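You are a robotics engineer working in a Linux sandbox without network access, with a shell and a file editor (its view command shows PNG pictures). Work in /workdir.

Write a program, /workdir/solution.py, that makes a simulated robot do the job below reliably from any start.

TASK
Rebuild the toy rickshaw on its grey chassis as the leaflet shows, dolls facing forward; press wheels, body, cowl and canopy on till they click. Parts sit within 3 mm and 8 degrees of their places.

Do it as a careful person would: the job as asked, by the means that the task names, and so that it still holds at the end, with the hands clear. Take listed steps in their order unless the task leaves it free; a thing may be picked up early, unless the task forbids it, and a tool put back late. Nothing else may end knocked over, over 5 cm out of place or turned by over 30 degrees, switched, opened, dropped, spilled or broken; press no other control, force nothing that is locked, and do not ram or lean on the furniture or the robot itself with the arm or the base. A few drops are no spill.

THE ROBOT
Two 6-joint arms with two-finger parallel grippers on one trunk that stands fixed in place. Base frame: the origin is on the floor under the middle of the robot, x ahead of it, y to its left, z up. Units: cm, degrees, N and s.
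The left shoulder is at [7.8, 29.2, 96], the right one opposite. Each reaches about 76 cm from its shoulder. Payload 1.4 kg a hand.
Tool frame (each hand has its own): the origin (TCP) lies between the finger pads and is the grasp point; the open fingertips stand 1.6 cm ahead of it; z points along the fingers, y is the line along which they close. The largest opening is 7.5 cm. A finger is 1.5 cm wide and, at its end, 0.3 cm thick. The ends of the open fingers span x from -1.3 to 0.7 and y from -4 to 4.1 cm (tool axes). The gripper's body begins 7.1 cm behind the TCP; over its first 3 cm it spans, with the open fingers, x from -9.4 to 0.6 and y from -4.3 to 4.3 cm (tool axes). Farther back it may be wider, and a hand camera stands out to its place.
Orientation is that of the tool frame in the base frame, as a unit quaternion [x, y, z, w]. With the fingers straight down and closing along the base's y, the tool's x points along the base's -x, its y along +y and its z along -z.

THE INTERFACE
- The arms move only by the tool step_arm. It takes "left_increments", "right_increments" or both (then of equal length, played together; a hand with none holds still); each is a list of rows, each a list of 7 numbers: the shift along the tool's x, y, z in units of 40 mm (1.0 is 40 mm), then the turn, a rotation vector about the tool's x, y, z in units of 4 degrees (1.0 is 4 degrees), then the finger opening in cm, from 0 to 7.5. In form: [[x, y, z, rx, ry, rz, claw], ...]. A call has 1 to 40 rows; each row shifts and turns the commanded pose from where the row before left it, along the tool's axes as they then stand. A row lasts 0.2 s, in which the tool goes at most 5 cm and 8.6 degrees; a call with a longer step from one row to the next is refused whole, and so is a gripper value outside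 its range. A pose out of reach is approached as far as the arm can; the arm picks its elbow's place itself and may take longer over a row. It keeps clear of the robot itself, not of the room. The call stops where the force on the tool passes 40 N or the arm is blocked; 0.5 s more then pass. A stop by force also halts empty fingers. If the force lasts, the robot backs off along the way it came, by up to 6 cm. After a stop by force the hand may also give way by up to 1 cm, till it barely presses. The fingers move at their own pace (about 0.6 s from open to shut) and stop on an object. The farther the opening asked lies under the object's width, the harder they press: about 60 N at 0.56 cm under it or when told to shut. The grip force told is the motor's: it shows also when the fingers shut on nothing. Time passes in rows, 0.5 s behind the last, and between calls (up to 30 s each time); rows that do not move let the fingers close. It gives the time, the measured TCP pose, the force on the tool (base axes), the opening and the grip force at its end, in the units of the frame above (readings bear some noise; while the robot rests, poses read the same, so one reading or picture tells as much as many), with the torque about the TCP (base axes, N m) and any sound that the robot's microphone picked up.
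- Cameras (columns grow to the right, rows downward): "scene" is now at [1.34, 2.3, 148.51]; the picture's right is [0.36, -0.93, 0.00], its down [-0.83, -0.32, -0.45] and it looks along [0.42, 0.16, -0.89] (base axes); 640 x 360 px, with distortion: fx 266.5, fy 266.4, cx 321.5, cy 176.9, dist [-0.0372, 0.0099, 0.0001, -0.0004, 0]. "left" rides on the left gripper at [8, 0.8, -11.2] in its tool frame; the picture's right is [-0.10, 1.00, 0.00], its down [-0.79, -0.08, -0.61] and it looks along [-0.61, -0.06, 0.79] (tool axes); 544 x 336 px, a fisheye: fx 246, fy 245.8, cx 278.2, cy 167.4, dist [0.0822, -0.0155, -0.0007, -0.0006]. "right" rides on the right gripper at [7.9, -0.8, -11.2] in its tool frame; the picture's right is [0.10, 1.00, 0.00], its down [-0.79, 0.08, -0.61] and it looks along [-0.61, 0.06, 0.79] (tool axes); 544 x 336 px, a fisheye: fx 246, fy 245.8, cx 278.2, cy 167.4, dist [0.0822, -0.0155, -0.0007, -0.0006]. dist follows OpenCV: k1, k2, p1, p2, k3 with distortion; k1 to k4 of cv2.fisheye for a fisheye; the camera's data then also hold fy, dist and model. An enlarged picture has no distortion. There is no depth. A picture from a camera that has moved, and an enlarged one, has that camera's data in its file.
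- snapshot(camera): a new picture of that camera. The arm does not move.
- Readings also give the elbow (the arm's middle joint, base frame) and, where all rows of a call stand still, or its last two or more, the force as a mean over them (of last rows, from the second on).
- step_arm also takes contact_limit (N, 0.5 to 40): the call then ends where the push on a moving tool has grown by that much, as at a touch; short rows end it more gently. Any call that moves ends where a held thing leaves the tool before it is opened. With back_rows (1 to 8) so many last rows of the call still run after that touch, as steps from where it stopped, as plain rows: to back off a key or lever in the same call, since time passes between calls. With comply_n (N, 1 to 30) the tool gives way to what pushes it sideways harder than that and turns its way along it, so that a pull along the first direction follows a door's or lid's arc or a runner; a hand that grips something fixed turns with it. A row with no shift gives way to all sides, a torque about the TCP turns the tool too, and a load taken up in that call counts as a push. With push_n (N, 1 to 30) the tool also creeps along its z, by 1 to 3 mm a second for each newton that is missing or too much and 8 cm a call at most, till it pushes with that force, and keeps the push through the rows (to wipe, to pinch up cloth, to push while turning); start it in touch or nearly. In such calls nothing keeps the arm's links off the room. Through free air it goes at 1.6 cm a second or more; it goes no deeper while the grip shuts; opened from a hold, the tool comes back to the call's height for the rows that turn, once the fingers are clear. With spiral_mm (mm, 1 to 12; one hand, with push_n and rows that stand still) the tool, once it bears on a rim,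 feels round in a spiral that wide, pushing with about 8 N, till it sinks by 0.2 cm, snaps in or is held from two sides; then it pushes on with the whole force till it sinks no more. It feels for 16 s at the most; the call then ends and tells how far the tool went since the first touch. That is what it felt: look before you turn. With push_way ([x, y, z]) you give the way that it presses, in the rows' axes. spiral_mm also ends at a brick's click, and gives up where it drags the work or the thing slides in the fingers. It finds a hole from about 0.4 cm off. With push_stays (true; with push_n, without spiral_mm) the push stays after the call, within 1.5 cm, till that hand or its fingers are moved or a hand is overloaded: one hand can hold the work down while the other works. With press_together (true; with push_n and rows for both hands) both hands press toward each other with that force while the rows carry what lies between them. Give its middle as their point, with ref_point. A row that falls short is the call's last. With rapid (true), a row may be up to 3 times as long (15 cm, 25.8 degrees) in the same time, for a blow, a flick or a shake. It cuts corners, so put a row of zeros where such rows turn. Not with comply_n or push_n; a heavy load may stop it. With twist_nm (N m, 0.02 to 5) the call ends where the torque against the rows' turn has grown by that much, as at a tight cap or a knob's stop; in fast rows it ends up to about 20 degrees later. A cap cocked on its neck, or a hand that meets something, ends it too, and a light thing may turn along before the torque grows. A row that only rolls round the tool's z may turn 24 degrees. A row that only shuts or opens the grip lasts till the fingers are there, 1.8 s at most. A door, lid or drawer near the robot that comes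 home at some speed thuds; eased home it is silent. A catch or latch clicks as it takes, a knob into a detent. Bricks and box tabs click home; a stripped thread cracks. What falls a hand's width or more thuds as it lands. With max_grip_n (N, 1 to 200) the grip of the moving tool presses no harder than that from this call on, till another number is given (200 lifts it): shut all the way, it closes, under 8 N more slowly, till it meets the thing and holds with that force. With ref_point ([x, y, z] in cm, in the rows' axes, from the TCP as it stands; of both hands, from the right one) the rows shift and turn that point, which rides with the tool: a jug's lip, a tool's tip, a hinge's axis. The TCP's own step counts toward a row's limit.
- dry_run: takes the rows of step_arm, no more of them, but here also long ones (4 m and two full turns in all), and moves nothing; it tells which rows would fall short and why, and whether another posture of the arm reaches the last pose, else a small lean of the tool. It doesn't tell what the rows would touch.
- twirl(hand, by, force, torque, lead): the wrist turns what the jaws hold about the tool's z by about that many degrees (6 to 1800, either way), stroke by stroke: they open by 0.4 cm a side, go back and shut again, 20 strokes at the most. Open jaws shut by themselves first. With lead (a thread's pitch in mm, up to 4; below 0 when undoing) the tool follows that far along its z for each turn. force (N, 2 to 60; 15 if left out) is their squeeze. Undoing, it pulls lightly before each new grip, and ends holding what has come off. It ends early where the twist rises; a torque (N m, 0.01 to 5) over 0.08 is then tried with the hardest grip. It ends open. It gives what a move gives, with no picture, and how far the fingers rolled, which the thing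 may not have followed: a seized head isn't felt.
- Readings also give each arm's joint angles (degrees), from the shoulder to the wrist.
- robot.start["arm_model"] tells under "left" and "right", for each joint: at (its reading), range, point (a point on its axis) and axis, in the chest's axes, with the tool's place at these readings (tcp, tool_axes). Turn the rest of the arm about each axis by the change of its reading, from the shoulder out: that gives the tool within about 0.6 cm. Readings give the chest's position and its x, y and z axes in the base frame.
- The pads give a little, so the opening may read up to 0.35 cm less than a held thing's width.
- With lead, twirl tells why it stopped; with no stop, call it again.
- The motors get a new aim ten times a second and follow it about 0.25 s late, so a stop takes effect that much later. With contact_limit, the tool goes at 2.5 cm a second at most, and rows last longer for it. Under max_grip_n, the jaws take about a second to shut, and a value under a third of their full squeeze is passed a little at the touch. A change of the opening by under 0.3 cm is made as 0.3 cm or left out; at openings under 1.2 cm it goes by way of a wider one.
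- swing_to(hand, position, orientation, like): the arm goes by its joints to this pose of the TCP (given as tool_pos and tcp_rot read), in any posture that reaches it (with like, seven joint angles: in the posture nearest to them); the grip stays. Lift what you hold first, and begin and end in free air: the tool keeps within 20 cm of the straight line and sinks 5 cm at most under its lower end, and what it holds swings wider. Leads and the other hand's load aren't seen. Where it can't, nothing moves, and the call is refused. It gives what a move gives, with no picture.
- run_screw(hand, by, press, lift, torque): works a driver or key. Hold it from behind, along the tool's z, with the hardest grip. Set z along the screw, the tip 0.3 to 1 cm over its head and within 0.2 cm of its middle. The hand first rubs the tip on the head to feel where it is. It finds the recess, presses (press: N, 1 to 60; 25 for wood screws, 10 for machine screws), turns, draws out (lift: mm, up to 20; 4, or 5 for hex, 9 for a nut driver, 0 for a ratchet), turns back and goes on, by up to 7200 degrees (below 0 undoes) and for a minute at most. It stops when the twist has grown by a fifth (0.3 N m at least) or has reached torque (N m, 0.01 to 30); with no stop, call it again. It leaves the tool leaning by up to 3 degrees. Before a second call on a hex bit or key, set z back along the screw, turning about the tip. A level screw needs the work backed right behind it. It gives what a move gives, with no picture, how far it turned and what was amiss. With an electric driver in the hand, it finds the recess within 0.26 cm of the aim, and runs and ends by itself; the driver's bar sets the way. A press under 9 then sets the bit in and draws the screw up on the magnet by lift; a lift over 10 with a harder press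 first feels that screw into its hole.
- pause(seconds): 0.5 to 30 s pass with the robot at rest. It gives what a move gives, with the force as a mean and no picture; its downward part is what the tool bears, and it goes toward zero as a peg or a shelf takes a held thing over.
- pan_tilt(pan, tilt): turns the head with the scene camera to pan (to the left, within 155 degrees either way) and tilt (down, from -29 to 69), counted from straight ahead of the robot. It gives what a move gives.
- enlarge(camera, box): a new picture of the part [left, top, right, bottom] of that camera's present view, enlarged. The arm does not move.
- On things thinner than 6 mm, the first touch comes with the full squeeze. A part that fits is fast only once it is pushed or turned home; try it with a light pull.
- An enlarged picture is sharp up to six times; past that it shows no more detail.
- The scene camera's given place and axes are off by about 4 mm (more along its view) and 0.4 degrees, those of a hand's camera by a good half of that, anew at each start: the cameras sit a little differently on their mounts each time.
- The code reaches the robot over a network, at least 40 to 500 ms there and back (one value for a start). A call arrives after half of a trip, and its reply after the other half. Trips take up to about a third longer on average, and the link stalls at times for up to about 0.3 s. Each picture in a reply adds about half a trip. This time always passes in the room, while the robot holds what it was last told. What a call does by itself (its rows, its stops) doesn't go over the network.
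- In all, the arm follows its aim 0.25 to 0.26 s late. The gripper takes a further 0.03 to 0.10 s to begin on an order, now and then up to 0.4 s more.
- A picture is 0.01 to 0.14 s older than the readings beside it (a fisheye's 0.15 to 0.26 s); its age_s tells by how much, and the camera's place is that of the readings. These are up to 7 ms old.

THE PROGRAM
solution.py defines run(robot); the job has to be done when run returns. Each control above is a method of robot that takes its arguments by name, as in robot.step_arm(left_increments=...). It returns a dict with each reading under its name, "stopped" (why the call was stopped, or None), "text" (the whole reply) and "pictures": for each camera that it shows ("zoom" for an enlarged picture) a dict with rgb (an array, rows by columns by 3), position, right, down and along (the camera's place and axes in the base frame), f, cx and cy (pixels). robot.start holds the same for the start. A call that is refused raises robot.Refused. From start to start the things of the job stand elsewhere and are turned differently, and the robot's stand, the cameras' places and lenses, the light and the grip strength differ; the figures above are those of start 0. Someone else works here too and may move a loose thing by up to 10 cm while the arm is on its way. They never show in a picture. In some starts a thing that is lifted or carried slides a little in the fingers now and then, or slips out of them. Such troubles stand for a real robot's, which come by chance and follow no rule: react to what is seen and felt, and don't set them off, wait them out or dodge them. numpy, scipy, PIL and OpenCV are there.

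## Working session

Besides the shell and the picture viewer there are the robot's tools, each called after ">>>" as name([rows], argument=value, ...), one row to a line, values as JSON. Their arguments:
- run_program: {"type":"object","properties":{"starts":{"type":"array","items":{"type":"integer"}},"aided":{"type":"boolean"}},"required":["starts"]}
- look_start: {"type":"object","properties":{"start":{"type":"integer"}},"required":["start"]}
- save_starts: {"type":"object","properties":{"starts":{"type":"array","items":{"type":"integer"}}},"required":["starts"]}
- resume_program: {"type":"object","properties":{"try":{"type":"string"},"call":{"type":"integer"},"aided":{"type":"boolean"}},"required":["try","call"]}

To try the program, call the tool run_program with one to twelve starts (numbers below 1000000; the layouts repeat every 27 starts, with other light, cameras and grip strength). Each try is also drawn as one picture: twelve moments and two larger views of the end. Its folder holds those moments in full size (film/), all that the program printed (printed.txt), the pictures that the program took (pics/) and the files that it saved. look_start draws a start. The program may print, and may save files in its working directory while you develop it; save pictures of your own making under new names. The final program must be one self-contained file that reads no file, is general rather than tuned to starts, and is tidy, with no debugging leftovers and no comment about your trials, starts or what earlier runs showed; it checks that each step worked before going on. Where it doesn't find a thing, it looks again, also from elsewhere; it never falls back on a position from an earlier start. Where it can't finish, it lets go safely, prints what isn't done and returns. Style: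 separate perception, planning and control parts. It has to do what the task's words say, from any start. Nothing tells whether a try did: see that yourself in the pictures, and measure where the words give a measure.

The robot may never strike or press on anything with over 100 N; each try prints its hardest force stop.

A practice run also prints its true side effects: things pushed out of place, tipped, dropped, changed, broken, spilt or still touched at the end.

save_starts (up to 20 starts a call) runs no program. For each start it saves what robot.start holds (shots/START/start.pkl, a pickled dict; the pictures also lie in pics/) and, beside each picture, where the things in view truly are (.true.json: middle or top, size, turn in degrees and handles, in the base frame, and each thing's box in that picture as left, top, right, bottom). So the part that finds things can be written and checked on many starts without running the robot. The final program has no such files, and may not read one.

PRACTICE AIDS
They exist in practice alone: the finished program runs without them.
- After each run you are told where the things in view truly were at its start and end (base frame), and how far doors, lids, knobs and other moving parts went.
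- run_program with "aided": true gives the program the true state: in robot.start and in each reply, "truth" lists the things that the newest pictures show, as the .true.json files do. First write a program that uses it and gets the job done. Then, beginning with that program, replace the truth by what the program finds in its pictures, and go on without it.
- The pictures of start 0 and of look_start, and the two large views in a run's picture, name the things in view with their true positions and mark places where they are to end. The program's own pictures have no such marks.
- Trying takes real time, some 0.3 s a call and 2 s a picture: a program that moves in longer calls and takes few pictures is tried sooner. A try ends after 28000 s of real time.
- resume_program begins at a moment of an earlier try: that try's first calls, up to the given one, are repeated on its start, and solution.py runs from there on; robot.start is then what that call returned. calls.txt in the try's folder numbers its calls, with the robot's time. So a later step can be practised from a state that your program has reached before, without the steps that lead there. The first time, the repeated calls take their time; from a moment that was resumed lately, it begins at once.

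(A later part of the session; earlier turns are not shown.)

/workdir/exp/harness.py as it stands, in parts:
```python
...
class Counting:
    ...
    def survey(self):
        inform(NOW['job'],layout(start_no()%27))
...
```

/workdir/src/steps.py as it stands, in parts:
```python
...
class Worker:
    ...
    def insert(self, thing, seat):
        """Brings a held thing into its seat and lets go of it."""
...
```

```bash
cd /workdir && cat src/plan.py
```

```text
import functools
from collections import namedtuple
import numpy as np
from scipy.spatial import cKDTree
from scipy.spatial.distance import cdist
from geo import *
from parts import *


def _hand_spheres():
    """Spheres (x, y, z, radius) in the tool frame that stand for the shut hand, and how each moves as it opens."""
    sections, rows = np.array(FINGER_SECTIONS)[::-1], []
    for z in (1.48, 1.25, 0.95, 0.6, 0.2, -0.25, -0.8, -1.4, -2.1, -2.9, -3.8, -4.8, -5.9):
        xf, a, b, xb, c, d = (np.interp(z, sections[:, 0], column) for column in sections.T[1:])
        for s in np.linspace(0, 1, 4 if z > 0.9 else 6):
            inner, outer = a + s * (c - a), b + s * (d - b)
            radius = (outer - inner) / 2
            x = xf - 0.7 * radius + s * (xb - xf + 1.4 * radius)
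            rows += [(x, side * (inner + radius), z, radius - 0.03 * min(z, 0), side / 2) for side in (-1, 1)]
    rows += [(x, y, -7.9, 1.9, 0) for x in np.linspace(-8.2, -0.5, 4) for y in np.linspace(-4.2, 4.2, 5)]
    rows += [(x, 0, -12.2, 1.5, 0) for x in (0, 2, 4, 6)]
    rows = np.array([*rows, (8.75, 0, -12.2, 3.0, 0), (-4.4, 0, -12.5, 4.0, 0), (-4.4, 0, -17, 5.0, 0)])
    return rows[:, :4], np.outer(rows[:, 4], (0, 1, 0, 0))


HAND, OPENING = _hand_spheres()


def moved(t, spheres):
    points = apply(t, spheres[..., :3])
    return np.concatenate([points, np.broadcast_to(spheres[..., 3:], (*points.shape[:-1], 1))], -1)


def hand_spheres(tools, width):
    return moved(tools, HAND + np.multiply.outer(width, OPENING))


def arm_spheres(hand, tools, joints, width, load=None):
    """Spheres in the room for an arm with its hand and the spheres that ride in it."""
    axes = hand.chain.forward(joints)[1]
    links = np.stack([axes[..., a, :] + s * (axes[..., a + 1, :] - axes[..., a, :])
                      for a in (1, 2) for s in (0.25, 0.5, 0.75, 1)], -2)
    links = np.concatenate([links, np.full_like(links[..., :1], 5.5)], -1)
    return np.concatenate([hand_spheres(tools, width), links, *([] if load is None else [moved(tools, load)])], -2)


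def lowest(spheres):
    return (spheres[..., 2] - spheres[..., 3]).min(-1)


def gap_between(spheres, others):
    """The gap between each of some sets of spheres and one other set."""
    flat = spheres.reshape(-1, 4)
    gaps = np.full(len(flat), 9.0)
    low, high = others[:, :3].min(0) - 13, others[:, :3].max(0) + 13
    near = np.all((flat[:, :3] > low) & (flat[:, :3] < high), 1)
    gaps[near] = (cdist(flat[near, :3], others[:, :3]) - others[:, 3]).min(1) - flat[near, 3]
    return gaps.reshape(spheres.shape[:-1]).min(-1)


def in_batches(function, tools, widths):
    widths = np.broadcast_to(widths, len(tools))
    return np.concatenate([[], *(function(tools[i:i + 100], widths[i:i + 100]) for i in range(0, len(tools), 100))])


def penalty(room, ample, least):
    """The cost of having so much room: none if it is ample, endless under the least."""
    return np.where(room < least, np.inf, 4 * np.clip((ample - room) / (ample - least), 0, 1) ** 2)


def reach_cost(hand, tools, *others):
    """How awkward it is for a hand to reach tool poses, and with each the poses that go with it."""
    return penalty(np.min([hand.solve(t)[1] for t in (tools, *others)], 0), 20, 3)


class Room:
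    """What a hand has to keep clear of, as things stand now; with `alone`, the other arm is thought away."""

    def __init__(self, hand, ignore=(), alone=False):
        rig, mate = hand.rig, hand.rig.other(hand)
        self.hand, self.level = hand, rig.level
        self.placed = [(thing.shape, thing.pose) for thing in rig.things if thing.found and thing not in ignore
                       and thing.holder is not hand and not (alone and thing.holder)]
        self.placed += [(BASE_PLATE, np.eye(4)), (MAST, np.eye(4)), *rig.fences]
        self.mate = None if alone else arm_spheres(mate, mate.tool.pose, mate.joints, mate.width)
        self.load = hand.load_spheres()

    def gaps(self, tools, width, load=None, table=True):
        """The least clearance of the arm at each pose, up to 2 cm."""
        return self.clearances(tools, width, load, table).min(0)

    def clearances(self, tools, width, load=None, table=True):
        """How far the arm is at each pose from the things, and from the other arm."""
        spheres = arm_spheres(self.hand, tools, self.hand.solve(tools)[0], width, load)
        flat = spheres[..., :3].reshape(-1, 3)
        low, high = flat.min(0), flat.max(0)
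        gaps = [shape.gap(t, spheres) for shape, t in self.placed
                if norm(apply(t, shape.middle) - np.clip(apply(t, shape.middle), low, high)) < shape.reach + 7]
        gaps.append(np.minimum(lowest(spheres) - self.level + (0 if table else 0.7), 2))
        return np.array([np.min(gaps, 0), gaps[-1] + 9 if self.mate is None else gap_between(spheres, self.mate)])

    def crowding(self, costs, tools, widths):
        """Adds to the finite costs of grasping at tool poses what the nearness of things costs."""
        costs, open_ = costs.copy(), np.flatnonzero(np.isfinite(costs))
        gaps = functools.partial(self.gaps, table=False)
        added = penalty(in_batches(gaps, tools[open_], widths[open_] + SPARE), 0.7, 0.02)
        tight = open_[added > 3]
        added[added > 3] = 3 + penalty(in_batches(gaps, tools[tight], widths[tight] + TIGHT), 0.7, -0.03)
        costs[open_] += added
        return costs

    def opening(self, tool, width):
        """How wide the fingers may open about something of this width."""
        return min(7.5, width + np.clip(SPARE + 2 * self.gaps(tool, width + SPARE, table=False) - 0.4, TIGHT, SPARE))

    def route(self, goal, width, berth=3.5):
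        """Poses that lead to `goal` clear of everything, and by so much of the other arm; or None."""
        hand = self.hand
        start, (end, leeway) = hand.joints, hand.solve(goal)
        if leeway < 0:
            return None
        ends = hand.chain.pose(np.array([start, end]))
        tight, low = self.clearances(ends, width, self.load), self.heights(ends, width)
        for vias in self._detours(start, end):
            corners = [start, *vias, end]
            poses = hand.chain.pose(np.vstack([np.linspace(a, b, 2 + int(np.abs(b - a) @ [1, 1, 0.8, 0.5, 0.4, 0.3] / 3))[1:]
                                               for a, b in zip(corners, corners[1:])]))
            away = cdist(poses[:, :3, 3], ends[:, :3, 3]) + angle_between(poses[:, None], ends) / 20
            needs = np.minimum([[1.5], [berth]], np.min(tight[:, None] - 0.1 + 0.2 * away, 2))
            cruising = np.minimum(5, np.min(low - 2 + 0.5 * cdist(poses[:, :2, 3], ends[:, :2, 3]), 1))
            if np.all(self.heights(poses, width) > cruising) and all(
                    np.all(self.clearances(poses[::stride], width, self.load) >= needs[:, ::stride]) for stride in (6, 1)):
                return [*poses[:-1], goal]
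        return None

    def heights(self, tools, width):
        """How far the hand and its load are over the table."""
        spheres = [hand_spheres(tools, width), *([] if self.load is None else [moved(tools, self.load)])]
        return lowest(np.concatenate(spheres, -2)) - self.level

    def raised(self, joints, height):
        """Joint angles with the tool higher up, and nearer to the shoulder where it has to be."""
        t = self.hand.chain.pose(joints)
        inward = unit((self.hand.chain.base - t[:3, 3]) * [1, 1, 0])
        found, leeway = self.hand.solve(pose(np.outer([0, 2, 5, 9, 14], inward) + height * UP) @ t)
        return found[np.argmax(leeway > 1)] if leeway.max() > 1 else joints

    def drawn_back(self, joints, distance):
        found, leeway = self.hand.solve(self.hand.chain.pose(joints) @ shift(z=-distance))
        return found if leeway > 1 else joints

    def _detours(self, start, end):
        yield []
        for way in (3, 7, 14):
            for aside in (self.raised, self.drawn_back):
                first, last = aside(start, way), aside(end, way)
                yield from ([first], [last], [first, last])
        random = np.random.default_rng(0)
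        for _ in range(80):
            first, last = (random.choice([self.raised, self.drawn_back])(q, random.uniform(2, 14)) for q in (start, end))
            middle = first + (last - first) * random.uniform(0, 1, 6) + random.normal(0, 1, 6) * [15, 0, 0, 0, 10, 20]
            middle = self.raised(middle + [0, -random.uniform(0, 30), 0, 0, 0, 0], random.uniform(0, 8))
            if self.hand.chain.leeway(middle) > 2:
                yield [first, middle, last]


Grasps = namedtuple("Grasps", "pose width cost")  # tool poses in a thing's frame, with what belongs to each
SPARE, TIGHT = 1.0, 0.45  # by how much the fingers open wider than what they take, with room and without
PAD_GIVE = 0.09  # by how much the opening reads less than what is gripped
PAD_POINTS = [(0.25, 1.34, 5.0), (0.27, 1.22, 2.0), (-0.1, 1.22, 2.5), (0, 1.05, 1.0), (-0.12, 0.62, 0.3), (-0.25, 0.17, 0.0)]


@functools.lru_cache(maxsize=32)
def grasps_of(shape):
    """Every way to close the fingers on a shape's pinches without touching it elsewhere."""
    poses, widths, costs = [], [], []
    for middle, axis, width, cost in shape.pinches:
        for sign in (1, -1):
            closing = sign * direction(axis)
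            first = pose(middle, frame_along(-UP if abs(closing[2]) < 0.5 else (1, 0, 0), closing))
            for x, z, shallowness in PAD_POINTS:
                poses += list(first @ turn("y", np.arange(0, 360, 9)) @ shift(-x, 0, -z))
                widths += [width] * 40
                costs += [cost + shallowness] * 40
    poses, widths, costs = np.array(poses), np.array(widths), np.array(costs)
    free = in_batches(lambda tools, width: shape.gap(np.eye(4), hand_spheres(tools, width + 0.4)), poses, widths) > 0.05
    return Grasps(poses[free], widths[free], costs[free])


def present_grasp(thing):
    """The grasp in which a thing is held. It can be kept, but not be taken anew."""
    return Grasps(inv(thing.local)[None], np.array([thing.holder.width + PAD_GIVE]), np.array([np.inf]))


def lean(tools):
    """By how many degrees tools point away from straight down."""
    return angle_to(tools[..., :3, 2], -UP)


def visit_costs(hand, shape, grasps, places):
    """For each place and grasp, how awkward it is to have the hand there. At all places the shape lies alike."""
    support = apply(places[0], shape.corners)[:, 2].min()
    least = np.where(np.isfinite(grasps.cost), 0.04, -0.15)
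    clear = np.flatnonzero(lowest(hand_spheres(places[0] @ grasps.pose, grasps.width + SPARE)) > support + least)
    costs = np.full((len(places), len(grasps.pose)), np.inf)
    for row, place in zip(costs, places):
        tools = place @ grasps.pose[clear]
        row[clear] = reach_cost(hand, tools, tools @ shift(z=-3), shift(z=2.5) @ tools) + (lean(tools) / 40) ** 2
    return costs


Step = namedtuple("Step", "kind hand grasp width place")


class Ways:
    """Finds the cheapest chain of takes, puts and handovers that ends in a grasp fit for a purpose.
    `purpose(hand, grasps)` gives each grasp's cost for it. A state is a hand together with a grasp."""

    PUT, PASS = 6.0, 16.0

    def __init__(self, rig, thing, purpose, hands):
        self.rig, self.thing, self.hands = rig, thing, hands
        self.spin, self.holder = thing.free_spin(), thing.holder
        self.grasps = grasps_of(thing.shape)._replace(pose=self.spin @ grasps_of(thing.shape).pose)
        if self.holder:
            self.grasps = Grasps(*map(np.concatenate, zip(self.grasps, present_grasp(thing))))
        self.count = len(self.grasps.pose)
        self.grip_costs = np.concatenate([self.grasps.cost + thing.misses(hand, self.grasps.pose) for hand in hands])
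        self.end_costs = np.concatenate([purpose(hand, self.grasps) for hand in hands])
        self.rooms = [Room(hand, thing.members, alone=True) for hand in hands]
        self.places, self.place_costs, self.visits = np.zeros((0, 4, 4)), np.zeros(0), np.zeros((0, len(self.grip_costs)))
        self.handy, self.passes, self.checked = [], None, set()
        if self.holder:
            self.start = np.full(len(self.grip_costs), np.inf)
            self.start[(hands.index(self.holder) + 1) * self.count - 1] = 0
        else:
            self.start = self._crowded(thing.pose, self._visits(thing.pose[None])[0]) + self.grip_costs

    def next_step(self):
        """What to do now; None if there is no way."""
        for widen, good_enough in ((None, self.PUT + 3), (self._add_places, self.PASS + 12), (self._add_passes, np.inf)):
            if widen:
                widen()
            cost, states, vias = self._cheapest()
            while cost < good_enough and not self._confirm(states, vias):
                cost, states, vias = self._cheapest()
            if cost < good_enough:
                self.cost, self.plan = cost, (states, vias)
                if not self.holder or not vias:
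                    return self._step("keep" if self.holder else "take", states[0])
                if vias[0] >= 0:
                    return self._step("put", states[0], self.places[vias[0]])
                return self._step("pass", states[1], self._meeting(*states[:2]))
        return None

    def _step(self, kind, state, place=None):
        hand, grasp = divmod(state, self.count)
        return Step(kind, self.hands[hand], self.grasps.pose[grasp], self.grasps.width[grasp], place)

    def _visits(self, places):
        return np.hstack([visit_costs(hand, self.thing.shape, self.grasps, places) for hand in self.hands])

    def _crowded(self, place, costs):
        return np.concatenate([room.crowding(part, place @ self.grasps.pose, self.grasps.width)
                               for room, part in zip(self.rooms, costs.reshape(len(self.hands), -1))])

    def _add_places(self):
        for rest, steadiness in self.thing.shape.rests:
            places, costs = free_places(self.rig, self.thing, rest @ inv(self.spin)) if steadiness >= 8 else ([], [])
            if len(places):
                self.places, self.visits = np.r_[self.places, places], np.r_[self.visits, self._visits(places)]
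                self.place_costs = np.r_[self.place_costs, costs + self.PUT + penalty(steadiness, 18, 8) / 2]

    def _add_passes(self):
        if len(self.hands) == 2:
            firm = np.flatnonzero(self.grasps.cost < 3.5)
            self.handy = np.union1d(np.random.default_rng(0).permutation(firm)[:500], [self.count - 1])
            along = self.grasps.pose[self.handy, :3, 2]
            self.passes = np.where(along @ along.T < 0.3, self.PASS, np.inf)

    def _cheapest(self):
        """The cost, the states, and between them the places (-1 for a handover) of the best way, as far as known."""
        costs, trail, best, everyone = self.start, [], (np.inf, [], []), np.arange(len(self.start))
        for _ in range(4):
            states, vias = [int(np.argmin(costs + self.end_costs))], []
            if (costs + self.end_costs)[states[0]] < best[0]:
                cost = (costs + self.end_costs)[states[0]]
                for before, via in trail[::-1]:
                    states, vias = [int(before[states[0]]), *states], [int(via[states[0]]), *vias]
                best = cost, states, vias
            if not len(self.places) or costs.min() + self.PUT >= best[0]:
                break
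            putting = self.visits + costs
            taking = self.visits + (putting.min(1) + self.place_costs)[:, None]
            via = taking.argmin(0)
            before, reached = putting.argmin(1)[via], taking[via, everyone]
            for giver in range(2 if len(self.handy) else 0):
                givers, takers = self.handy + giver * self.count, self.handy + (1 - giver) * self.count
                passing = self.passes + costs[givers, None]
                better = passing.min(0) < reached[takers]
                takers = takers[better]
                reached[takers], before[takers], via[takers] = passing.min(0)[better], givers[passing.argmin(0)[better]], -1
            costs = reached + self.grip_costs
            trail.append((before, via))
        return best

    def _confirm(self, states, vias):
        """Looks closer at the first leg that was only thought to be free; tells whether all of them were known."""
        for giver, taker, via in zip(states, states[1:], vias):
            if via >= 0:
                if via not in self.checked:
                    self.checked.add(via)
                    self.visits[via] = self._crowded(self.places[via], self.visits[via])
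                    return False
                continue
            pair = np.searchsorted(self.handy, [giver % self.count, taker % self.count])
            for grasp in pair:
                if (grasp,) not in self.checked:
                    self.checked.add((grasp,))
                    open_ = np.flatnonzero(np.isfinite(self.passes[grasp]))
                    poses, widths, _ = (column[self.handy] for column in self.grasps)
                    gaps = gripper(round(widths[grasp] + 0.4, 1)).gap(poses[grasp], hand_spheres(poses[open_], widths[open_] + 0.5))
                    self.passes[grasp, open_] = self.passes[open_, grasp] = self.PASS + 2 * penalty(gaps, 0.9, 0.15)
                    return False
            if self._meeting(giver, taker) is None:
                self.passes[tuple(pair)] = np.inf
                return False
        return True

    def _meeting(self, *states):
        middle = pose(self.thing.shape.middle)
        sides = [(step.hand, inv(middle) @ step.grasp, step.width + SPARE) for step in (self._step(None, s) for s in states)]
        found = meeting(self.rig, *sides, 180, self.thing.shape.reach)
        return None if found is None else found[1] @ inv(middle)


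def meeting(rig, first, second, slant, reach):
    """A place over the table where two hands can work on one thing, and its cost. Each side is a hand, its tool's
    pose in the frame that is sought, and its opening. That frame's z slants by so many degrees at most."""
    random, count = np.random.default_rng(0), 12000
    turns = turn("z", random.uniform(0, 360, count))
    turns = turns @ turn("x", np.degrees(np.arccos(random.uniform(np.cos(np.radians(slant)), 1, count))))
    turns = turns @ turn("z", random.uniform(0, 360, count))
    offsets = random.uniform((-4, -10, 3), (12, 10, 24), (count, 3))
    frames = pose(rig.site[:3, 3] + offsets) @ turns
    costs = offsets[:, 2] / 4 + norm(offsets[:, :2]) / 8 + 2 * (angle_to(frames[:, :3, 2], UP) / slant) ** 2
    for hand, tool, _ in (first, second):
        frames, costs = frames[np.isfinite(costs)], costs[np.isfinite(costs)]
        costs = costs + 2 * penalty(np.min([hand.solve(frames @ tool @ shift(z=z))[1] for z in (0, -4)], 0), 25, 7)
    order = np.argsort(costs)[:min(120, np.isfinite(costs).sum())]
    ball = np.array([[0, 0, 0, reach]])
    for batch in (order[start:start + 15] for start in range(0, len(order), 15)):
        gaps = [Room(hand, alone=True).gaps(frames[batch] @ tool, width, moved(inv(tool), ball)) for hand, tool, width in (first, second)]
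        for index in batch[np.min(gaps, 0) > 1.8]:
            arms = [arm_spheres(hand, frames[index] @ tool, hand.solve(frames[index] @ tool)[0], width)
                    for hand, tool, width in (first, second)]
            if min(gap_between(a[a[:, 3] > 1.4], b) for a, b in (arms, arms[::-1])) > 0.8:
                return costs[index], frames[index]
    return None


SIGHTS = np.array([turn("z", azimuth) @ turn("y", 90 + dip) for dip in (12, 24, 36, 50, 65, 85)
                   for azimuth in range(0, 360, 15 if dip < 60 else 40)])


def viewpoints(hand, point, wish, distances, room):
    """Free poses of the tool from which its camera sees a point past the fingers, the best first.
    `wish(directions)` tells what each direction of sight costs; the later distances cost more."""
    sights, axes = SIGHTS[:, :3, 2], (SIGHTS @ (turn("z", np.arange(0, 360, 24)) @ turn("y", 21))[:, None])[..., :3, :3]
    tools = pose(point - np.multiply.outer(distances, sights)[:, None] - axes @ hand.camera.local[:3, 3], axes)
    joints, leeway = hand.solve(tools)
    costs = wish(sights) + penalty(leeway, 15, 3) + np.abs(joints - hand.joints) @ [1, 1, 0.7, 0.5, 0.5, 0.3] / 80
    costs += penalty(tools[..., 0, 3] - hand.chain.base[0], 20, 10)
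    costs, tools = (costs + 1.2 * np.arange(len(distances))[:, None, None]).ravel(), tools.reshape(-1, 4, 4)
    order = np.argsort(costs)[:min(1500, np.isfinite(costs).sum())]
    for batch in (order[start:start + 40] for start in range(0, len(order), 40)):
        yield from tools[batch[room.gaps(tools[batch], hand.width, room.load) > 1.7]]


def hidden(points, sights, placed):
    """For each direction of sight, the share of some points that shapes at their poses would hide."""
    lines = points[:, None] - np.multiply.outer(np.arange(1.0, 14, 0.7), sights).transpose(1, 0, 2)[:, None]
    lines = np.concatenate([lines, np.full_like(lines[..., :1], 0.2)], -1)
    return np.mean(np.min([shape.gap(t, lines, 0.1) for shape, t in placed], 0) < 0, 1)


def likeliest_aim(misses):
    """By how much a seat most likely lies beside where it is seen, given the places at which a part has missed it."""
    spots = np.stack(np.meshgrid(*[np.linspace(-0.4, 0.4, 33)] * 2), -1).reshape(-1, 2)
    hits = np.exp(-(cdist(spots, np.vstack([spots, *misses])) / 0.13) ** 2)
    odds = np.exp(-0.5 * (norm(spots) / 0.15) ** 2) * np.prod(1 - 0.85 * hits[:, len(spots):], 1)
    return spots[np.argmax(odds @ hits[:, :len(spots)])]


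GROUND = np.stack(np.meshgrid(np.arange(14.0, 100), np.arange(-65.0, 95), indexing="ij"), -1)


def on_ground(chart, points):
    """Looks points up in a chart that has a value for each point of the ground."""
    cells = np.clip(np.rint(points[..., :2] - GROUND[0, 0]).astype(int), 0, np.array(chart.shape) - 1)
    return chart[cells[..., 0], cells[..., 1]]


def free_room(rig, ignore):
    """Charts of how far the table's edge or the nearest thing is, and of where a tray is."""
    points, room, on_tray = np.dstack([GROUND, np.full(rig.ground.shape, rig.level)]), rig.ground, np.zeros(rig.ground.shape, bool)
    for thing in rig.things:
        if thing.found and not thing.holder and thing not in ignore:
            if thing.shape.reach < 15:
                gaps = cKDTree(apply(thing.pose, thing.shape.skin[:, :3])[:, :2]).query(GROUND)[0] - 0.5
            else:
                beyond = np.abs(apply(inv(thing.pose), points)[..., :2]) - thing.shape.high[:2]
                gaps = norm(np.maximum(beyond, 0))
                if thing.shape is TRAY:
                    on_tray |= gaps == 0
                    gaps = np.maximum(gaps, -beyond.max(-1) - 0.8)
            room = np.minimum(room, gaps)
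    return room, on_tray


def distances_out(rig, points):
    """How far points lie from each arm's base, along the table."""
    return np.array([norm((points - hand.chain.base)[..., :2]) for hand in rig.hands])


def free_frames(rig, thing, size, trays):
    """Level frames on the table or a tray, by spot and heading, and the room about a footprint of this half size."""
    room, on_tray = free_room(rig, thing.members)
    spots = GROUND[(room > size.min() + 1) & (trays | ~on_tray)]
    spots = np.column_stack([spots, rig.level + TRAY_FLOOR * on_ground(on_tray, spots)])
    spots = spots[distances_out(rig, spots).min(0) < 56]
    frames = pose(spots)[:, None] @ turn("z", np.arange(0, 360, 20))
    footprint = np.stack(np.meshgrid(*(np.linspace(-s, s, int(s / 1.3) + 2) for s in size), 0), -1).reshape(-1, 3)
    return frames, on_ground(room, apply(frames, footprint)).min(-1)


def free_places(rig, thing, rest):
    """Where a thing can be laid in a rest, and the costs: for each heading, a place for both hands and one for each."""
    frames, room = free_frames(rig, thing, np.abs(apply(rest, thing.shape.corners)[:, :2]).max(0), True)
    stretch = np.maximum(np.abs(distances_out(rig, frames[..., :3, 3]) - 40) - 4, 0) / 3
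    costs = penalty(room, 5, 1.2) + norm((frames - rig.site)[..., :3, 3]) / 30
    best = np.zeros(costs.shape, bool)
    for each in (*stretch, stretch.max(0)) if len(frames) else ():
        best[(costs + each).argmin(0), np.arange(costs.shape[1])] = True
    best &= np.isfinite(costs)
    return frames[best] @ rest, costs[best]


def sites(rig, chassis):
    """Level poses on the bare table for the middle of the vehicle, some for each heading, and their costs."""
    frames, room = free_frames(rig, chassis, np.array([8.2, 3.7]), False)
    distances = distances_out(rig, frames[..., :3, 3])
    costs = 2 * penalty(room, 7, 1.5) + (np.maximum(distances - 46, 0) + np.maximum(34 - distances, 0)).sum(0) / 2
    best = np.isfinite(costs) & (np.argsort(np.argsort(costs, 0), 0) < 8)
    return frames[best], costs[best]
```

```bash
cd /workdir && cat src/steps.py; cat src/scout.py; sed -n 96,104p src/job.py
```

```text
from collections import namedtuple
import numpy as np
from geo import *
from rig import *
from plan import *
from eyes import *


class Seat(namedtuple("Seat", "carrier local depths clicks lead via", defaults=[0, ()])):
    """A part's place on another thing. It goes in along its own -z and may touch at the given depths before home.
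    Down to the last of them it is led so far ahead along the carrier's x, to pass clear of what stands behind it.
    Where the fit is too tight to be hit, it is edged in to the last depth by way of some poses."""

    @property
    def pose(self):
        return self.carrier.pose @ self.local

    def above(self, height, aside=(0, 0), led=True):
        return self.carrier.pose @ shift(self.lead * led) @ self.local @ shift(*aside, height)

    def offset(self, thing):
        """By how many cm and degrees a thing is off this place."""
        off = inv(self.pose) @ thing.pose
        turns = turn("z", np.arange(0, 360, 360 / (thing.shape.alike or 360)))
        return norm(apply(off, thing.shape.middle) - thing.shape.middle), angle_between(off, turns).min()

    def holds(self, thing):
        cm, degrees = self.offset(thing)
        return thing.found and thing.parent is self.carrier and cm < 0.24 and degrees < 5.5


class Worker:
    """What the hands can do with a thing."""

    def __init__(self, rig, eyes):
        self.rig, self.eyes = rig, eyes

    def go(self, hand, goal, still=0, together=False):
        """Moves a hand through the room. Unless they work together, the other one makes way if it has to."""
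        width, room, mate = max(hand.width, hand.claw), Room(hand), self.rig.other(hand)
        arrived = arm_spheres(hand, goal, hand.solve(goal)[0], width, room.load)
        hindered = min(gap_between(arrived, room.mate), 9 if mate.load is None else mate.load.shape.gap(mate.load.pose, arrived, 9)) < 3
        for berth in (3.5, 8):
            route = Room(hand).route(goal, width, berth) if together or not hindered else None
            if route is None and not together:
                self.make_way(mate, arrived)
                route = Room(hand).route(goal, width, berth)
            route = route or Room(hand).route(goal, width, 1.5)
            if route is None:
                raise Trouble(f"the {hand.side} hand has no free way")
            if not hand.move(*route, cm=3 if hand.load else 4, still=still):
                return
        raise Trouble(f"the {hand.side} hand was stopped on its way")

    def make_way(self, hand, spheres):
        outward = np.sign(hand.chain.base[1]) * hand.chain.signs[0]
        room = Room(hand)
        goals = [hand.chain.pose(room.raised(hand.joints + [outward * swing, 0, 0, 0, 0, 0], height))
                 for swing in (15, 30, 45) for height in (1, 6, 14)]
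        for goal in [*(goals if hand.load else []), self.parking(hand), *goals]:
            own = arm_spheres(hand, goal, hand.solve(goal)[0], hand.width, room.load)
            if gap_between(own, spheres) > 4 and room.gaps(goal, hand.width, room.load) > 1.5:
                route = room.route(goal, hand.width)
                if route:
                    hand.move(*route)
                    return

    def parking(self, hand):
        x, y, _ = hand.chain.base
        return shift(x + 20, y + 5 * np.sign(y), self.rig.level + 24) @ turn("y", 180)

    def view(self, hand, point, wish, distances=(18, 22, 27), keep_off=None):
        """Brings a hand's camera to where it sees a point, clear also of some spheres; tells whether it could."""
        room, later = Room(hand), Room(hand)
        if keep_off is not None:
            later.mate = np.vstack([later.mate, keep_off])
        for goal, _ in zip(viewpoints(hand, point, wish, distances, later), range(6)):
            route = room.route(goal, max(hand.width, hand.claw))
            if route and not hand.move(*route, still=3):
                return True
        return False

    def back_off(self, hand, distance=3.5):
        hand.move(hand.tool.pose @ shift(z=-distance), cm=1.5, still=3)

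    def hover(self, thing, step):
        """The grasp, drawn back till the fingers are well clear of the thing."""
        backs = step.grasp @ pose(np.outer(-np.arange(3, 8.0), UP))
        clear = thing.shape.gap(np.eye(4), hand_spheres(backs, step.hand.claw)) > 1.2
        return backs[np.argmax(clear) if clear.any() else -1]

    def neighbours(self, thing, within):
        return [other for other in self.rig.things if other.found and other is not thing and not other.holder
                and other.shape.reach < 10 and norm(other.middle - thing.middle) < within]

    def take(self, thing, step):
        hand = step.hand
        thing.failures.append((hand, step.grasp))
        hand.claw = min(7.5, step.width + 2.4)
        self.go(hand, thing.pose @ self.hover(thing, step), still=3)
        radius = max(thing.shape.reach + 1.5, 5)
        if not self.eyes.measure(hand, [thing, *self.neighbours(thing, radius + 1)], radius=radius)[0]:
            thing.failures.pop()
            thing.found = False
            raise Trouble(f"the {thing.name} is not where it was")
        goal = thing.pose @ step.grasp
        if hand.solve(goal)[1] < 1 or Room(hand, thing.members).gaps(goal, step.width + TIGHT, table=False) < -0.1:
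            return
        self.close_in(thing, step)
        thing.attach(hand.tool)
        thing.loosen(spread((0.08, 0.12, 0.05), 2, step.grasp))
        self.know_pinch(thing, step)
        thing.failures.pop()
        hand.move(shift(z=2.5) @ hand.tool.pose, cm=1.2, still=3)
        self.check_hold(thing)

    def close_in(self, thing, step):
        """From hovering to a grip that has the width of the pinch."""
        hand = step.hand
        hand.claw = opening = Room(hand, thing.members, alone=True).opening(thing.pose @ step.grasp, step.width)
        hand.move(thing.pose @ step.grasp @ shift(z=-2), cm=2, still=3, contact_limit=10)
        self.eyes.measure(hand, [thing])
        goal = thing.pose @ step.grasp
        hand.creep(goal, 0.1, 5)
        if hand.miss(goal) < 0.35:
            hand.grip(0)
            hand.gripped = hand.width
            if abs(hand.width + PAD_GIVE - step.width) < 0.22:
                return
            hand.grip(opening)
        self.back_off(hand, 4.5)
        thing.loosen(spread(0.4, 6, pose(thing.shape.middle)))
        raise Trouble(f"the {thing.name} was not gripped as planned")

    def know_pinch(self, thing, step):
        """The pads have centred the thing between them and turned it square."""
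        now = inv(thing.local)
        miss = pose_twist(inv(step.grasp) @ now)
        square = step.grasp @ twist_pose(miss * [1, 0, 1, 0, 1, 0])
        if thing.shape.round:
            axial = pose(square[:3, 3], frame_along(UP, square[:3, 1]))
            self.rig.belief.tell(step.hand.tool, thing, inv(square) @ axial, (1, 0.04, 1), (1, 20, 20), axial)
        else:
            self.rig.belief.tell(step.hand.tool, thing, np.eye(4), (1, 0.04, 1), (1, 20, 1.5), square)

    def check_hold(self, thing):
        if not self.eyes.measure(thing.holder, [thing])[0]:
            thing.loosen(thing.play(0.3, 6))

    def put(self, thing, step):
        hand = step.hand
        self.go(hand, shift(z=2.5) @ step.place @ inv(thing.local), still=3)
        self.may_have_slid(thing)
        self.check_hold(thing)
        goal = step.place @ inv(thing.local)
        if not hand.creep(shift(z=0.4) @ goal, 0.2, 2) and hand.miss(goal) > 0.65:
            hand.move(shift(z=4) @ hand.tool.pose, cm=1.5)
            self.rig.disturbed = True
            raise Trouble(f"something lies where the {thing.name} was to be put")
        free = hand.force
        for _ in range(6):
            aim = hand.aim
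            self.rig.drive({hand: hand.steps_to_aim(shift(z=-0.15) @ aim)})
            if (hand.force - free)[2] > 2:
                break
        self.release(thing, self.rig.table, aim)
        thing.loosen(spread((0.1, 0.1, 0.05), 2, thing.upright_frame()))
        if not self.eyes.measure(hand, [thing])[0]:
            thing.found = False

    def may_have_slid(self, thing):
        thing.loosen(thing.play(0.06, 1.5))

    def release(self, thing, onto, aim):
        hand = thing.holder
        self.rig.drive({hand: hand.steps_to_aim(aim)})
        thing.attach(onto)
        hand.grip(Room(hand, thing.members, alone=True).opening(hand.tool.pose, hand.width + PAD_GIVE))
        self.back_off(hand)

    def hand_over(self, thing, step):
        giver, taker = thing.holder, step.hand
        self.go(giver, step.place @ inv(thing.local), still=1)
        self.may_have_slid(thing)
        self.check_hold(thing)
        taker.claw = min(7.5, step.width + 2.0)
        thing.failures.append((taker, step.grasp))
        self.go(taker, thing.pose @ self.hover(thing, step), still=3, together=True)
        for hand in (taker, giver):
            self.eyes.measure(hand, [thing, self.rig.other(hand).tool], radius=thing.shape.reach + 3)
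        self.close_in(thing, step)
        thing.failures.pop()
        thing.attach(taker.tool)
        giver.grip(giver.width + 0.8)
        self.back_off(giver, 4.5)
        thing.loosen(spread(0.1, 2.5, step.grasp))
        self.check_hold(thing)

    def bring(self, thing, purpose):
        """Gets a thing into a hand, held as a purpose needs it."""
        for _ in range(10):
            if not thing.found:
                raise Trouble(f"the {thing.name} is not where it was put")
            hands = [hand for hand in self.rig.hands if hand.load in (None, thing)]
            step = Ways(self.rig, thing, purpose, hands).next_step()
            if step is None:
                break
            if step.kind == "keep":
                return step.hand
            {"take": self.take, "put": self.put, "pass": self.hand_over}[step.kind](thing, step)
        return None

    def lay(self, thing, choices):
        """Puts a thing down at the best of some places; tells whether there was a way.
        Each choice holds places at which the thing lies alike, and their costs."""
        places = np.concatenate([places for places, _ in choices])

        def costs(hand, grasps):
            return np.vstack([visit_costs(hand, thing.shape, grasps, places) + extra[:, None] for places, extra in choices])

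        hand = self.bring(thing, lambda hand, grasps: costs(hand, grasps).min(0))
        if hand:
            held = present_grasp(thing)
            left = Room(hand, alone=True).crowding(costs(hand, held)[:, 0], places @ held.pose, held.width.repeat(len(places)))
            if np.isfinite(left.min()):
                self.put(thing, Step("put", hand, held.pose[0], held.width[0], places[left.argmin()]))
                return True
        return False

    def set_aside(self, thing):
        """Puts a thing down on a free spot away from where it is, in whichever steady way it can, and best upright."""
        choices = []
        for rest, steadiness in thing.shape.rests:
            places, costs = free_places(self.rig, thing, rest @ inv(thing.free_spin())) if steadiness >= 8 else ([], [])
            if len(places):
                near = norm(apply(places, thing.shape.middle) - thing.middle) < 12
                choices.append((places, costs + 6 * near + penalty(steadiness, 18, 8) + 3 * (rest[2, 2] < 0.9)))
        if not (choices and self.lay(thing, choices)):
            raise Trouble(f"the {thing.name} can't be put aside")

    def hindrance(self, thing, purpose):
        """A thing in a hand, or a loose one nearby, without which there would be a way."""
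        for hand in self.rig.hands:
            if hand.load not in (None, thing):
                return hand.load
        for other in sorted(self.neighbours(thing, 16), key=lambda other: norm(other.middle - thing.middle)):
            if other.parent is self.rig.table and other.members == [other]:
                other.found = False
                step = Ways(self.rig, thing, purpose, self.rig.hands).next_step()
                other.found = True
                if step:
                    return other
        return None

    def fetch(self, thing, purpose):
        """Like `bring`, but what hinders is first put aside if there is no other way."""
        for _ in range(3):
            hand = self.bring(thing, purpose)
            hindrance = None if hand else self.hindrance(thing, purpose)
            if hindrance is None:
                break
            self.set_aside(hindrance)
        if hand is None:
            thing.found = bool(thing.holder)
            raise Trouble(f"no grasp of the {thing.name} will do")
        return hand

    def look_at_seat(self, hands, thing, seat, also=()):
        point = apply(seat.pose, thing.shape.middle * [1, 1, 0.5] + 0.5 * UP)
        things = [*self.carriers(seat), thing, *also]
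        return [self.eyes.measure(hand, things, point, max(thing.shape.reach + 1.5, 5))[things.index(thing)] for hand in hands]

    @staticmethod
    def carriers(seat):
        carrier = seat.carrier
        return [carrier.parent, carrier] if isinstance(carrier.parent, Thing) else [carrier]

    def line_up(self, thing, seat, aim):
        """From hovering over its seat, brings a thing to just short of its last touch, guided by both cameras.
        Tells whether it came there freely."""
        hand = thing.holder

        def look():
            if not any(self.look_at_seat([hand, self.rig.other(hand)], thing, seat)):
                hand.move(seat.above(seat.depths[0] + 2.5) @ inv(thing.local), cm=1.5, still=3)
                thing.loosen(thing.play(0.6, 15))
                raise Trouble(f"the {thing.name} is not seen in the hand")

        self.may_have_slid(thing)
        look()
        for depth in seat.depths:
            edgewise = len(seat.via) and depth == seat.depths[-1]
            if not (self.edge_in(thing, seat) if edgewise else hand.creep(seat.above(depth + 0.35, aim) @ inv(thing.local), 0.2, 2)):
                return False
            for _ in range(3):
                look()
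                goal = seat.above(depth + 0.15, aim, depth > seat.depths[-1]) @ inv(thing.local)
                aside = norm(((goal - hand.tool.pose)[:3, 3] @ seat.pose[:3, :3])[:2])
                if not hand.creep(goal, 0.055):
                    return False
                if aside < 0.15:
                    break
        return True

    def edge_in(self, thing, seat):
        """Lets one side of a part in first and leans it on the vehicle, which gives way, till the other side follows."""
        hand, free = thing.holder, thing.holder.force
        stopped = hand.move(*(seat.pose @ seat.via @ inv(thing.local)), cm=0.12, degrees=1.5, still=2, contact_limit=14)
        self.jostled(seat, 0.25)
        return not stopped and (hand.force - free)[2] < 4.5

    def jostled(self, seat, cm):
        """The vehicle may have been pushed by so much at a seat."""
        base = self.carriers(seat)[0]
        base.loosen(spread((cm, cm, 0.03), (0.3, 0.3, 0.6 + 5 * cm), inv(base.pose) @ seat.pose))

    def push_home(self, thing, seat, aim, misses):
        """Pushes along the seat's axis in small steps and eases off again; tells whether the thing went home.
        A hand that holds the carrier keeps it in its place. Where the thing bears on the rim is added to `misses`."""
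        hand, holder, rig = thing.holder, seat.carrier.holder, self.rig
        axes, free, clicks = seat.pose[:3, :3], hand.force, rig.clicks
        slack = {who: inv(who.tool.read) @ who.aim for who in (hand, holder) if who}
        anchor, home, push, touches = holder and holder.tool.pose, False, 0, []
        for _ in range(40):
            *aside, height = (inv(seat.pose) @ thing.pose)[:3, 3]
            steering = 0.7 * (push < 2 and height > seat.depths[-1] - 0.2)
            moves = {hand: hand.steps_to_aim(pose(axes @ (*steering * (aim - aside), -0.2)) @ hand.aim)}
            if holder:
                moves[holder] = holder.steps([anchor], 1.5, 4)
            stopped = rig.drive(moves)
            push, (*aside, height) = (hand.force - free) @ axes[:, 2], (inv(seat.pose) @ thing.pose)[:3, 3]
            if push > 1.5 and height > seat.depths[-1] - 0.25:
                touches.append(aside)
            deep = height < max(0.3, 0.5 * seat.depths[-1])
            home = rig.clicks > clicks if seat.clicks else deep and push > (3 if height < 0.08 else 9)
            if home or stopped or push > (33 if deep else 12 if height < seat.depths[-1] - 0.25 else 6.5):
                break
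        rig.drive({who: who.steps_to_aim(who.tool.read @ rest) for who, rest in slack.items()})
        misses += touches[:1]
        return home

    def insert(self, thing, seat):
        """Brings a held thing into its seat and lets go of it."""
        hand, clicks, misses = thing.holder, self.rig.clicks, []
        self.go(hand, seat.above(seat.depths[0] + 1.6) @ inv(thing.local), still=3, together=True)
        for _ in range(8):
            aim = likeliest_aim(misses)
            if self.line_up(thing, seat, aim) and self.push_home(thing, seat, aim, misses) or seat.clicks and self.rig.clicks > clicks:
                break
            entered = (inv(seat.pose) @ thing.pose)[2, 3] < seat.depths[-1] + 0.1
            way = [seat.above(seat.depths[-1] + 0.6, led=False), seat.above(seat.depths[0] + 0.9)]
            hand.move(*(way[0 if entered else 1:] @ inv(thing.local)), cm=1, still=3)
            self.jostled(seat, 0.1)
        else:
            thing.failures.append((hand, inv(thing.local)))
            raise Trouble(f"the {thing.name} does not go home")
        self.release(thing, seat.carrier, hand.aim)
        self.jostled(seat, 0.08)
from steps import *


class Scout:
    def __init__(self, rig, eyes, worker):
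        self.rig, self.eyes, self.worker = rig, eyes, worker
        places, costs = sites(self.rig, self.chassis)
        if not len(places):
            raise Trouble("there is no free place on the table")
        for name, (carrier, local, *_) in MOUNTS.items():
            thing = self.parts[name]
            if thing.found and thing.parent is self.rig.table and carrier == "chassis":
                seats = places @ shift(-7.5, 0, 1.05) @ local @ turn("z", np.arange(0, 360, 360 / thing.shape.alike))[:, None]
                costs = costs + carrying_costs(self.rig, thing, seats).min(0)
        order = np.argsort(costs)[:60]
```

```bash
cd /workdir && cat > exp/sv.py <<'E'
"""dev: survey data"""
import sys,pickle,glob
sys.path.insert(0,'/workdir/src'); sys.path.insert(0,'/workdir/exp')
import numpy as np, cv2
np.set_printoptions(precision=2,suppress=True,linewidth=200)
def load(n): return pickle.load(open(glob.glob(f'/workdir/runs/03[23]_start{n}/survey.pkl')[0],'rb'))
def sheet(ims,cols,path='/tmp/a.png',w=544):
    ims=[cv2.resize(i,(w,int(i.shape[0]*w/i.shape[1]))) for i in ims]
    rows=[]
    for k in range(0,len(ims),cols):
        r=ims[k:k+cols]; h=max(i.shape[0] for i in r)
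        r=[np.pad(i,((0,h-i.shape[0]),(0,0),(0,0))) for i in r]+[np.zeros((h,w,3),np.uint8)]*(cols-len(r))
        rows.append(np.hstack(r))
    cv2.imwrite(path,np.vstack(rows)[...,::-1])
if __name__=='__main__':
    v=load(int(sys.argv[1]))
    for d in v[::2]: print(d['side'],d['ok'],d['camera'][:3,3],d['camera'][:3,2],d['data']['rgb'].shape)
    sheet([d['data']['rgb'] for d in v[::2]]+[v[0]['data']['rgb']*0]+[d['data']['rgb'] for d in v[1::2]],3)
E
python exp/sv.py 3; cat exp/fake.py | head -60
```

```text
right True [ 35.8   -8.01 113.85] [ 0.36 -0.53 -0.77] (336, 544, 3)
left True [ 45.05  39.59 117.89] [-0.1   0.3  -0.95] (336, 544, 3)
right True [ 28.35 -14.89 107.74] [ 0.94 -0.06 -0.34] (336, 544, 3)
left True [ 42.28  11.98 117.94] [ 0.11  0.28 -0.95] (336, 544, 3)
right True [ 29.82  -7.01 113.82] [ 0.52  0.05 -0.85] (336, 544, 3)
"""kinematic stand-in for the robot: rows are followed exactly, no pictures"""
import sys,pickle,json,time
sys.path.insert(0,'/workdir/src'); sys.path.insert(0,'/workdir/exp')
from job import *
from scipy.spatial import Delaunay
np.set_printoptions(precision=2,suppress=True,linewidth=200)
NAMES={'rickshaw chassis':'chassis','rear bench':'bench','passenger doll':'passenger','driver seat':'seat','driver doll':'driver','handlebar':'handlebar','toy suitcase':'suitcase',
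 'rickshaw wheel':'wheel','rear body':'body','front cowl':'cowl','rickshaw canopy':'canopy','white parts tray':'white','cream parts tray':'cream'}
def true_pose(t,shape):
    T=shift(*t['centre'])@turn('z',t['yaw'])
    if t['tilt']>60: T=T@turn('y',90)
    return T@shift(*-shape.middle)
def layout(s):
    T={}
    for c in ('left','right','scene'):
        for t in json.load(open(f'/workdir/shots/{s}/pics/000_{c}.true.json'))['things']: T[(t['name'],tuple(t['centre']))]=t
    T=list(T.values()); names=[t['name'] for t in T]; Z=list(layout(0)) if s else T
    def rel(a,b):
        A,B=[[t for t in Z if t['name']==n][0] for n in (a,b)]; mine=[t for t in T if t['name']==b][0]
        c=apply(shift(*mine['centre'])@turn('z',mine['yaw']-B['yaw']),np.array(A['centre'])-B['centre']); T.append(dict(A,centre=c,yaw=A['yaw']+mine['yaw']-B['yaw']))
    if 'cream parts tray' not in names: rel('cream parts tray','rear body')
    if 'white parts tray' not in names: rel('white parts tray','front cowl')
    if names.count('rickshaw wheel')<4:
        T=[t for t in T if t['name']!='rickshaw wheel']; B=[t for t in Z if t['name']=='rear body'][0]; mine=[t for t in T if t['name']=='rear body'][0]
        for A in Z:
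            if A['name']=='rickshaw wheel': T.append(dict(A,centre=apply(shift(*mine['centre'])@turn('z',mine['yaw']-B['yaw']),np.array(A['centre'])-B['centre'])))
    if 'handlebar' not in names: rel('handlebar','front cowl')
    return T
def inform(job,truth,cm=(.15,.15,.05),deg=(.3,.3,2),strip=12):
    rig=job.rig; wheels=list(job.wheels); trays=[]; rig.fences=[]
    for t in truth:
        n=NAMES.get(t['name'])
        if n is None: continue
        th=wheels.pop() if n=='wheel' else job.parts[n] if n in job.parts else Thing(rig,n,TRAY)
        if th.shape is TRAY: trays.append(th)
        th.place(rig.table,inv(rig.table.pose)@true_pose(t,th.shape),spread(cm,deg)); th.found=True
        if n=='white': white=th
    back=max(23.8,*[apply(inv(white.pose),p.middle)[1]+9.65+2 for p in job.parts.values() if p.found and abs(apply(inv(white.pose),p.middle)[0])<18])
    L=Thing(rig,'leaflet',LEAFLET); L.place(rig.table,shift(z=-white.local[2,3])@white.local@shift(0,back,0)@turn('z',90),spread(0,0)); L.found=True
    for t in truth:
        if 'leaflet' in t['name']: L.place(rig.table,shift(*t['centre'][:2],0)@turn('z',t['yaw']+90),spread(0,0))
    rig.belief.tell(None,rig.table,shift(0,0,74),.02,1)
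    g=GROUND
    c=np.vstack([apply(t.pose,[(a*20,b,0) for a in(-1,1) for b in(-11-strip,15)])[:,:2] for t in trays]); E=ConvexHull(c).equations
    rig.ground=np.minimum(-(g@E[:,:2].T+E[:,2]).max(-1),g[...,0]-16)
class Fake:
    def __init__(s,n):
        s.start=pickle.load(open(f'/workdir/shots/{n}/start.pkl','rb')); s.r=dict(s.start); s.Refused=KeyError; s.ch={k:Chain(s.start,k) for k in('left','right')}; s.clock=0; s.n=0; s.pics=0
        s.T={k:s.ch[k].pose(np.array(s.r[k+'_joint angles'])[JOINTS]) for k in s.ch}; s.want=0; s.push=0
    def pause(s,**a): return s.r
    def step_arm(s,**a):
        s.n+=1; s.r['heard']=None
        for k in s.ch:
            rows=a.get(k+'_increments')
            if rows:
                for r in rows:
                    assert norm(np.array(r[:3]))*4<5 and norm(np.array(r[3:6]))*4<8.6 and 0<=r[6]<=7.5
                    s.T[k]=s.T[k]@pose(np.array(r[:3])*4,rot(np.radians(r[3:6])*4))
                    l=s.ch[k].leeway(s.ch[k].inverse(s.T[k]))
                    if l<-1: print('  !! leeway',k,round(l,1),s.ch[k].inverse(s.T[k]))
```

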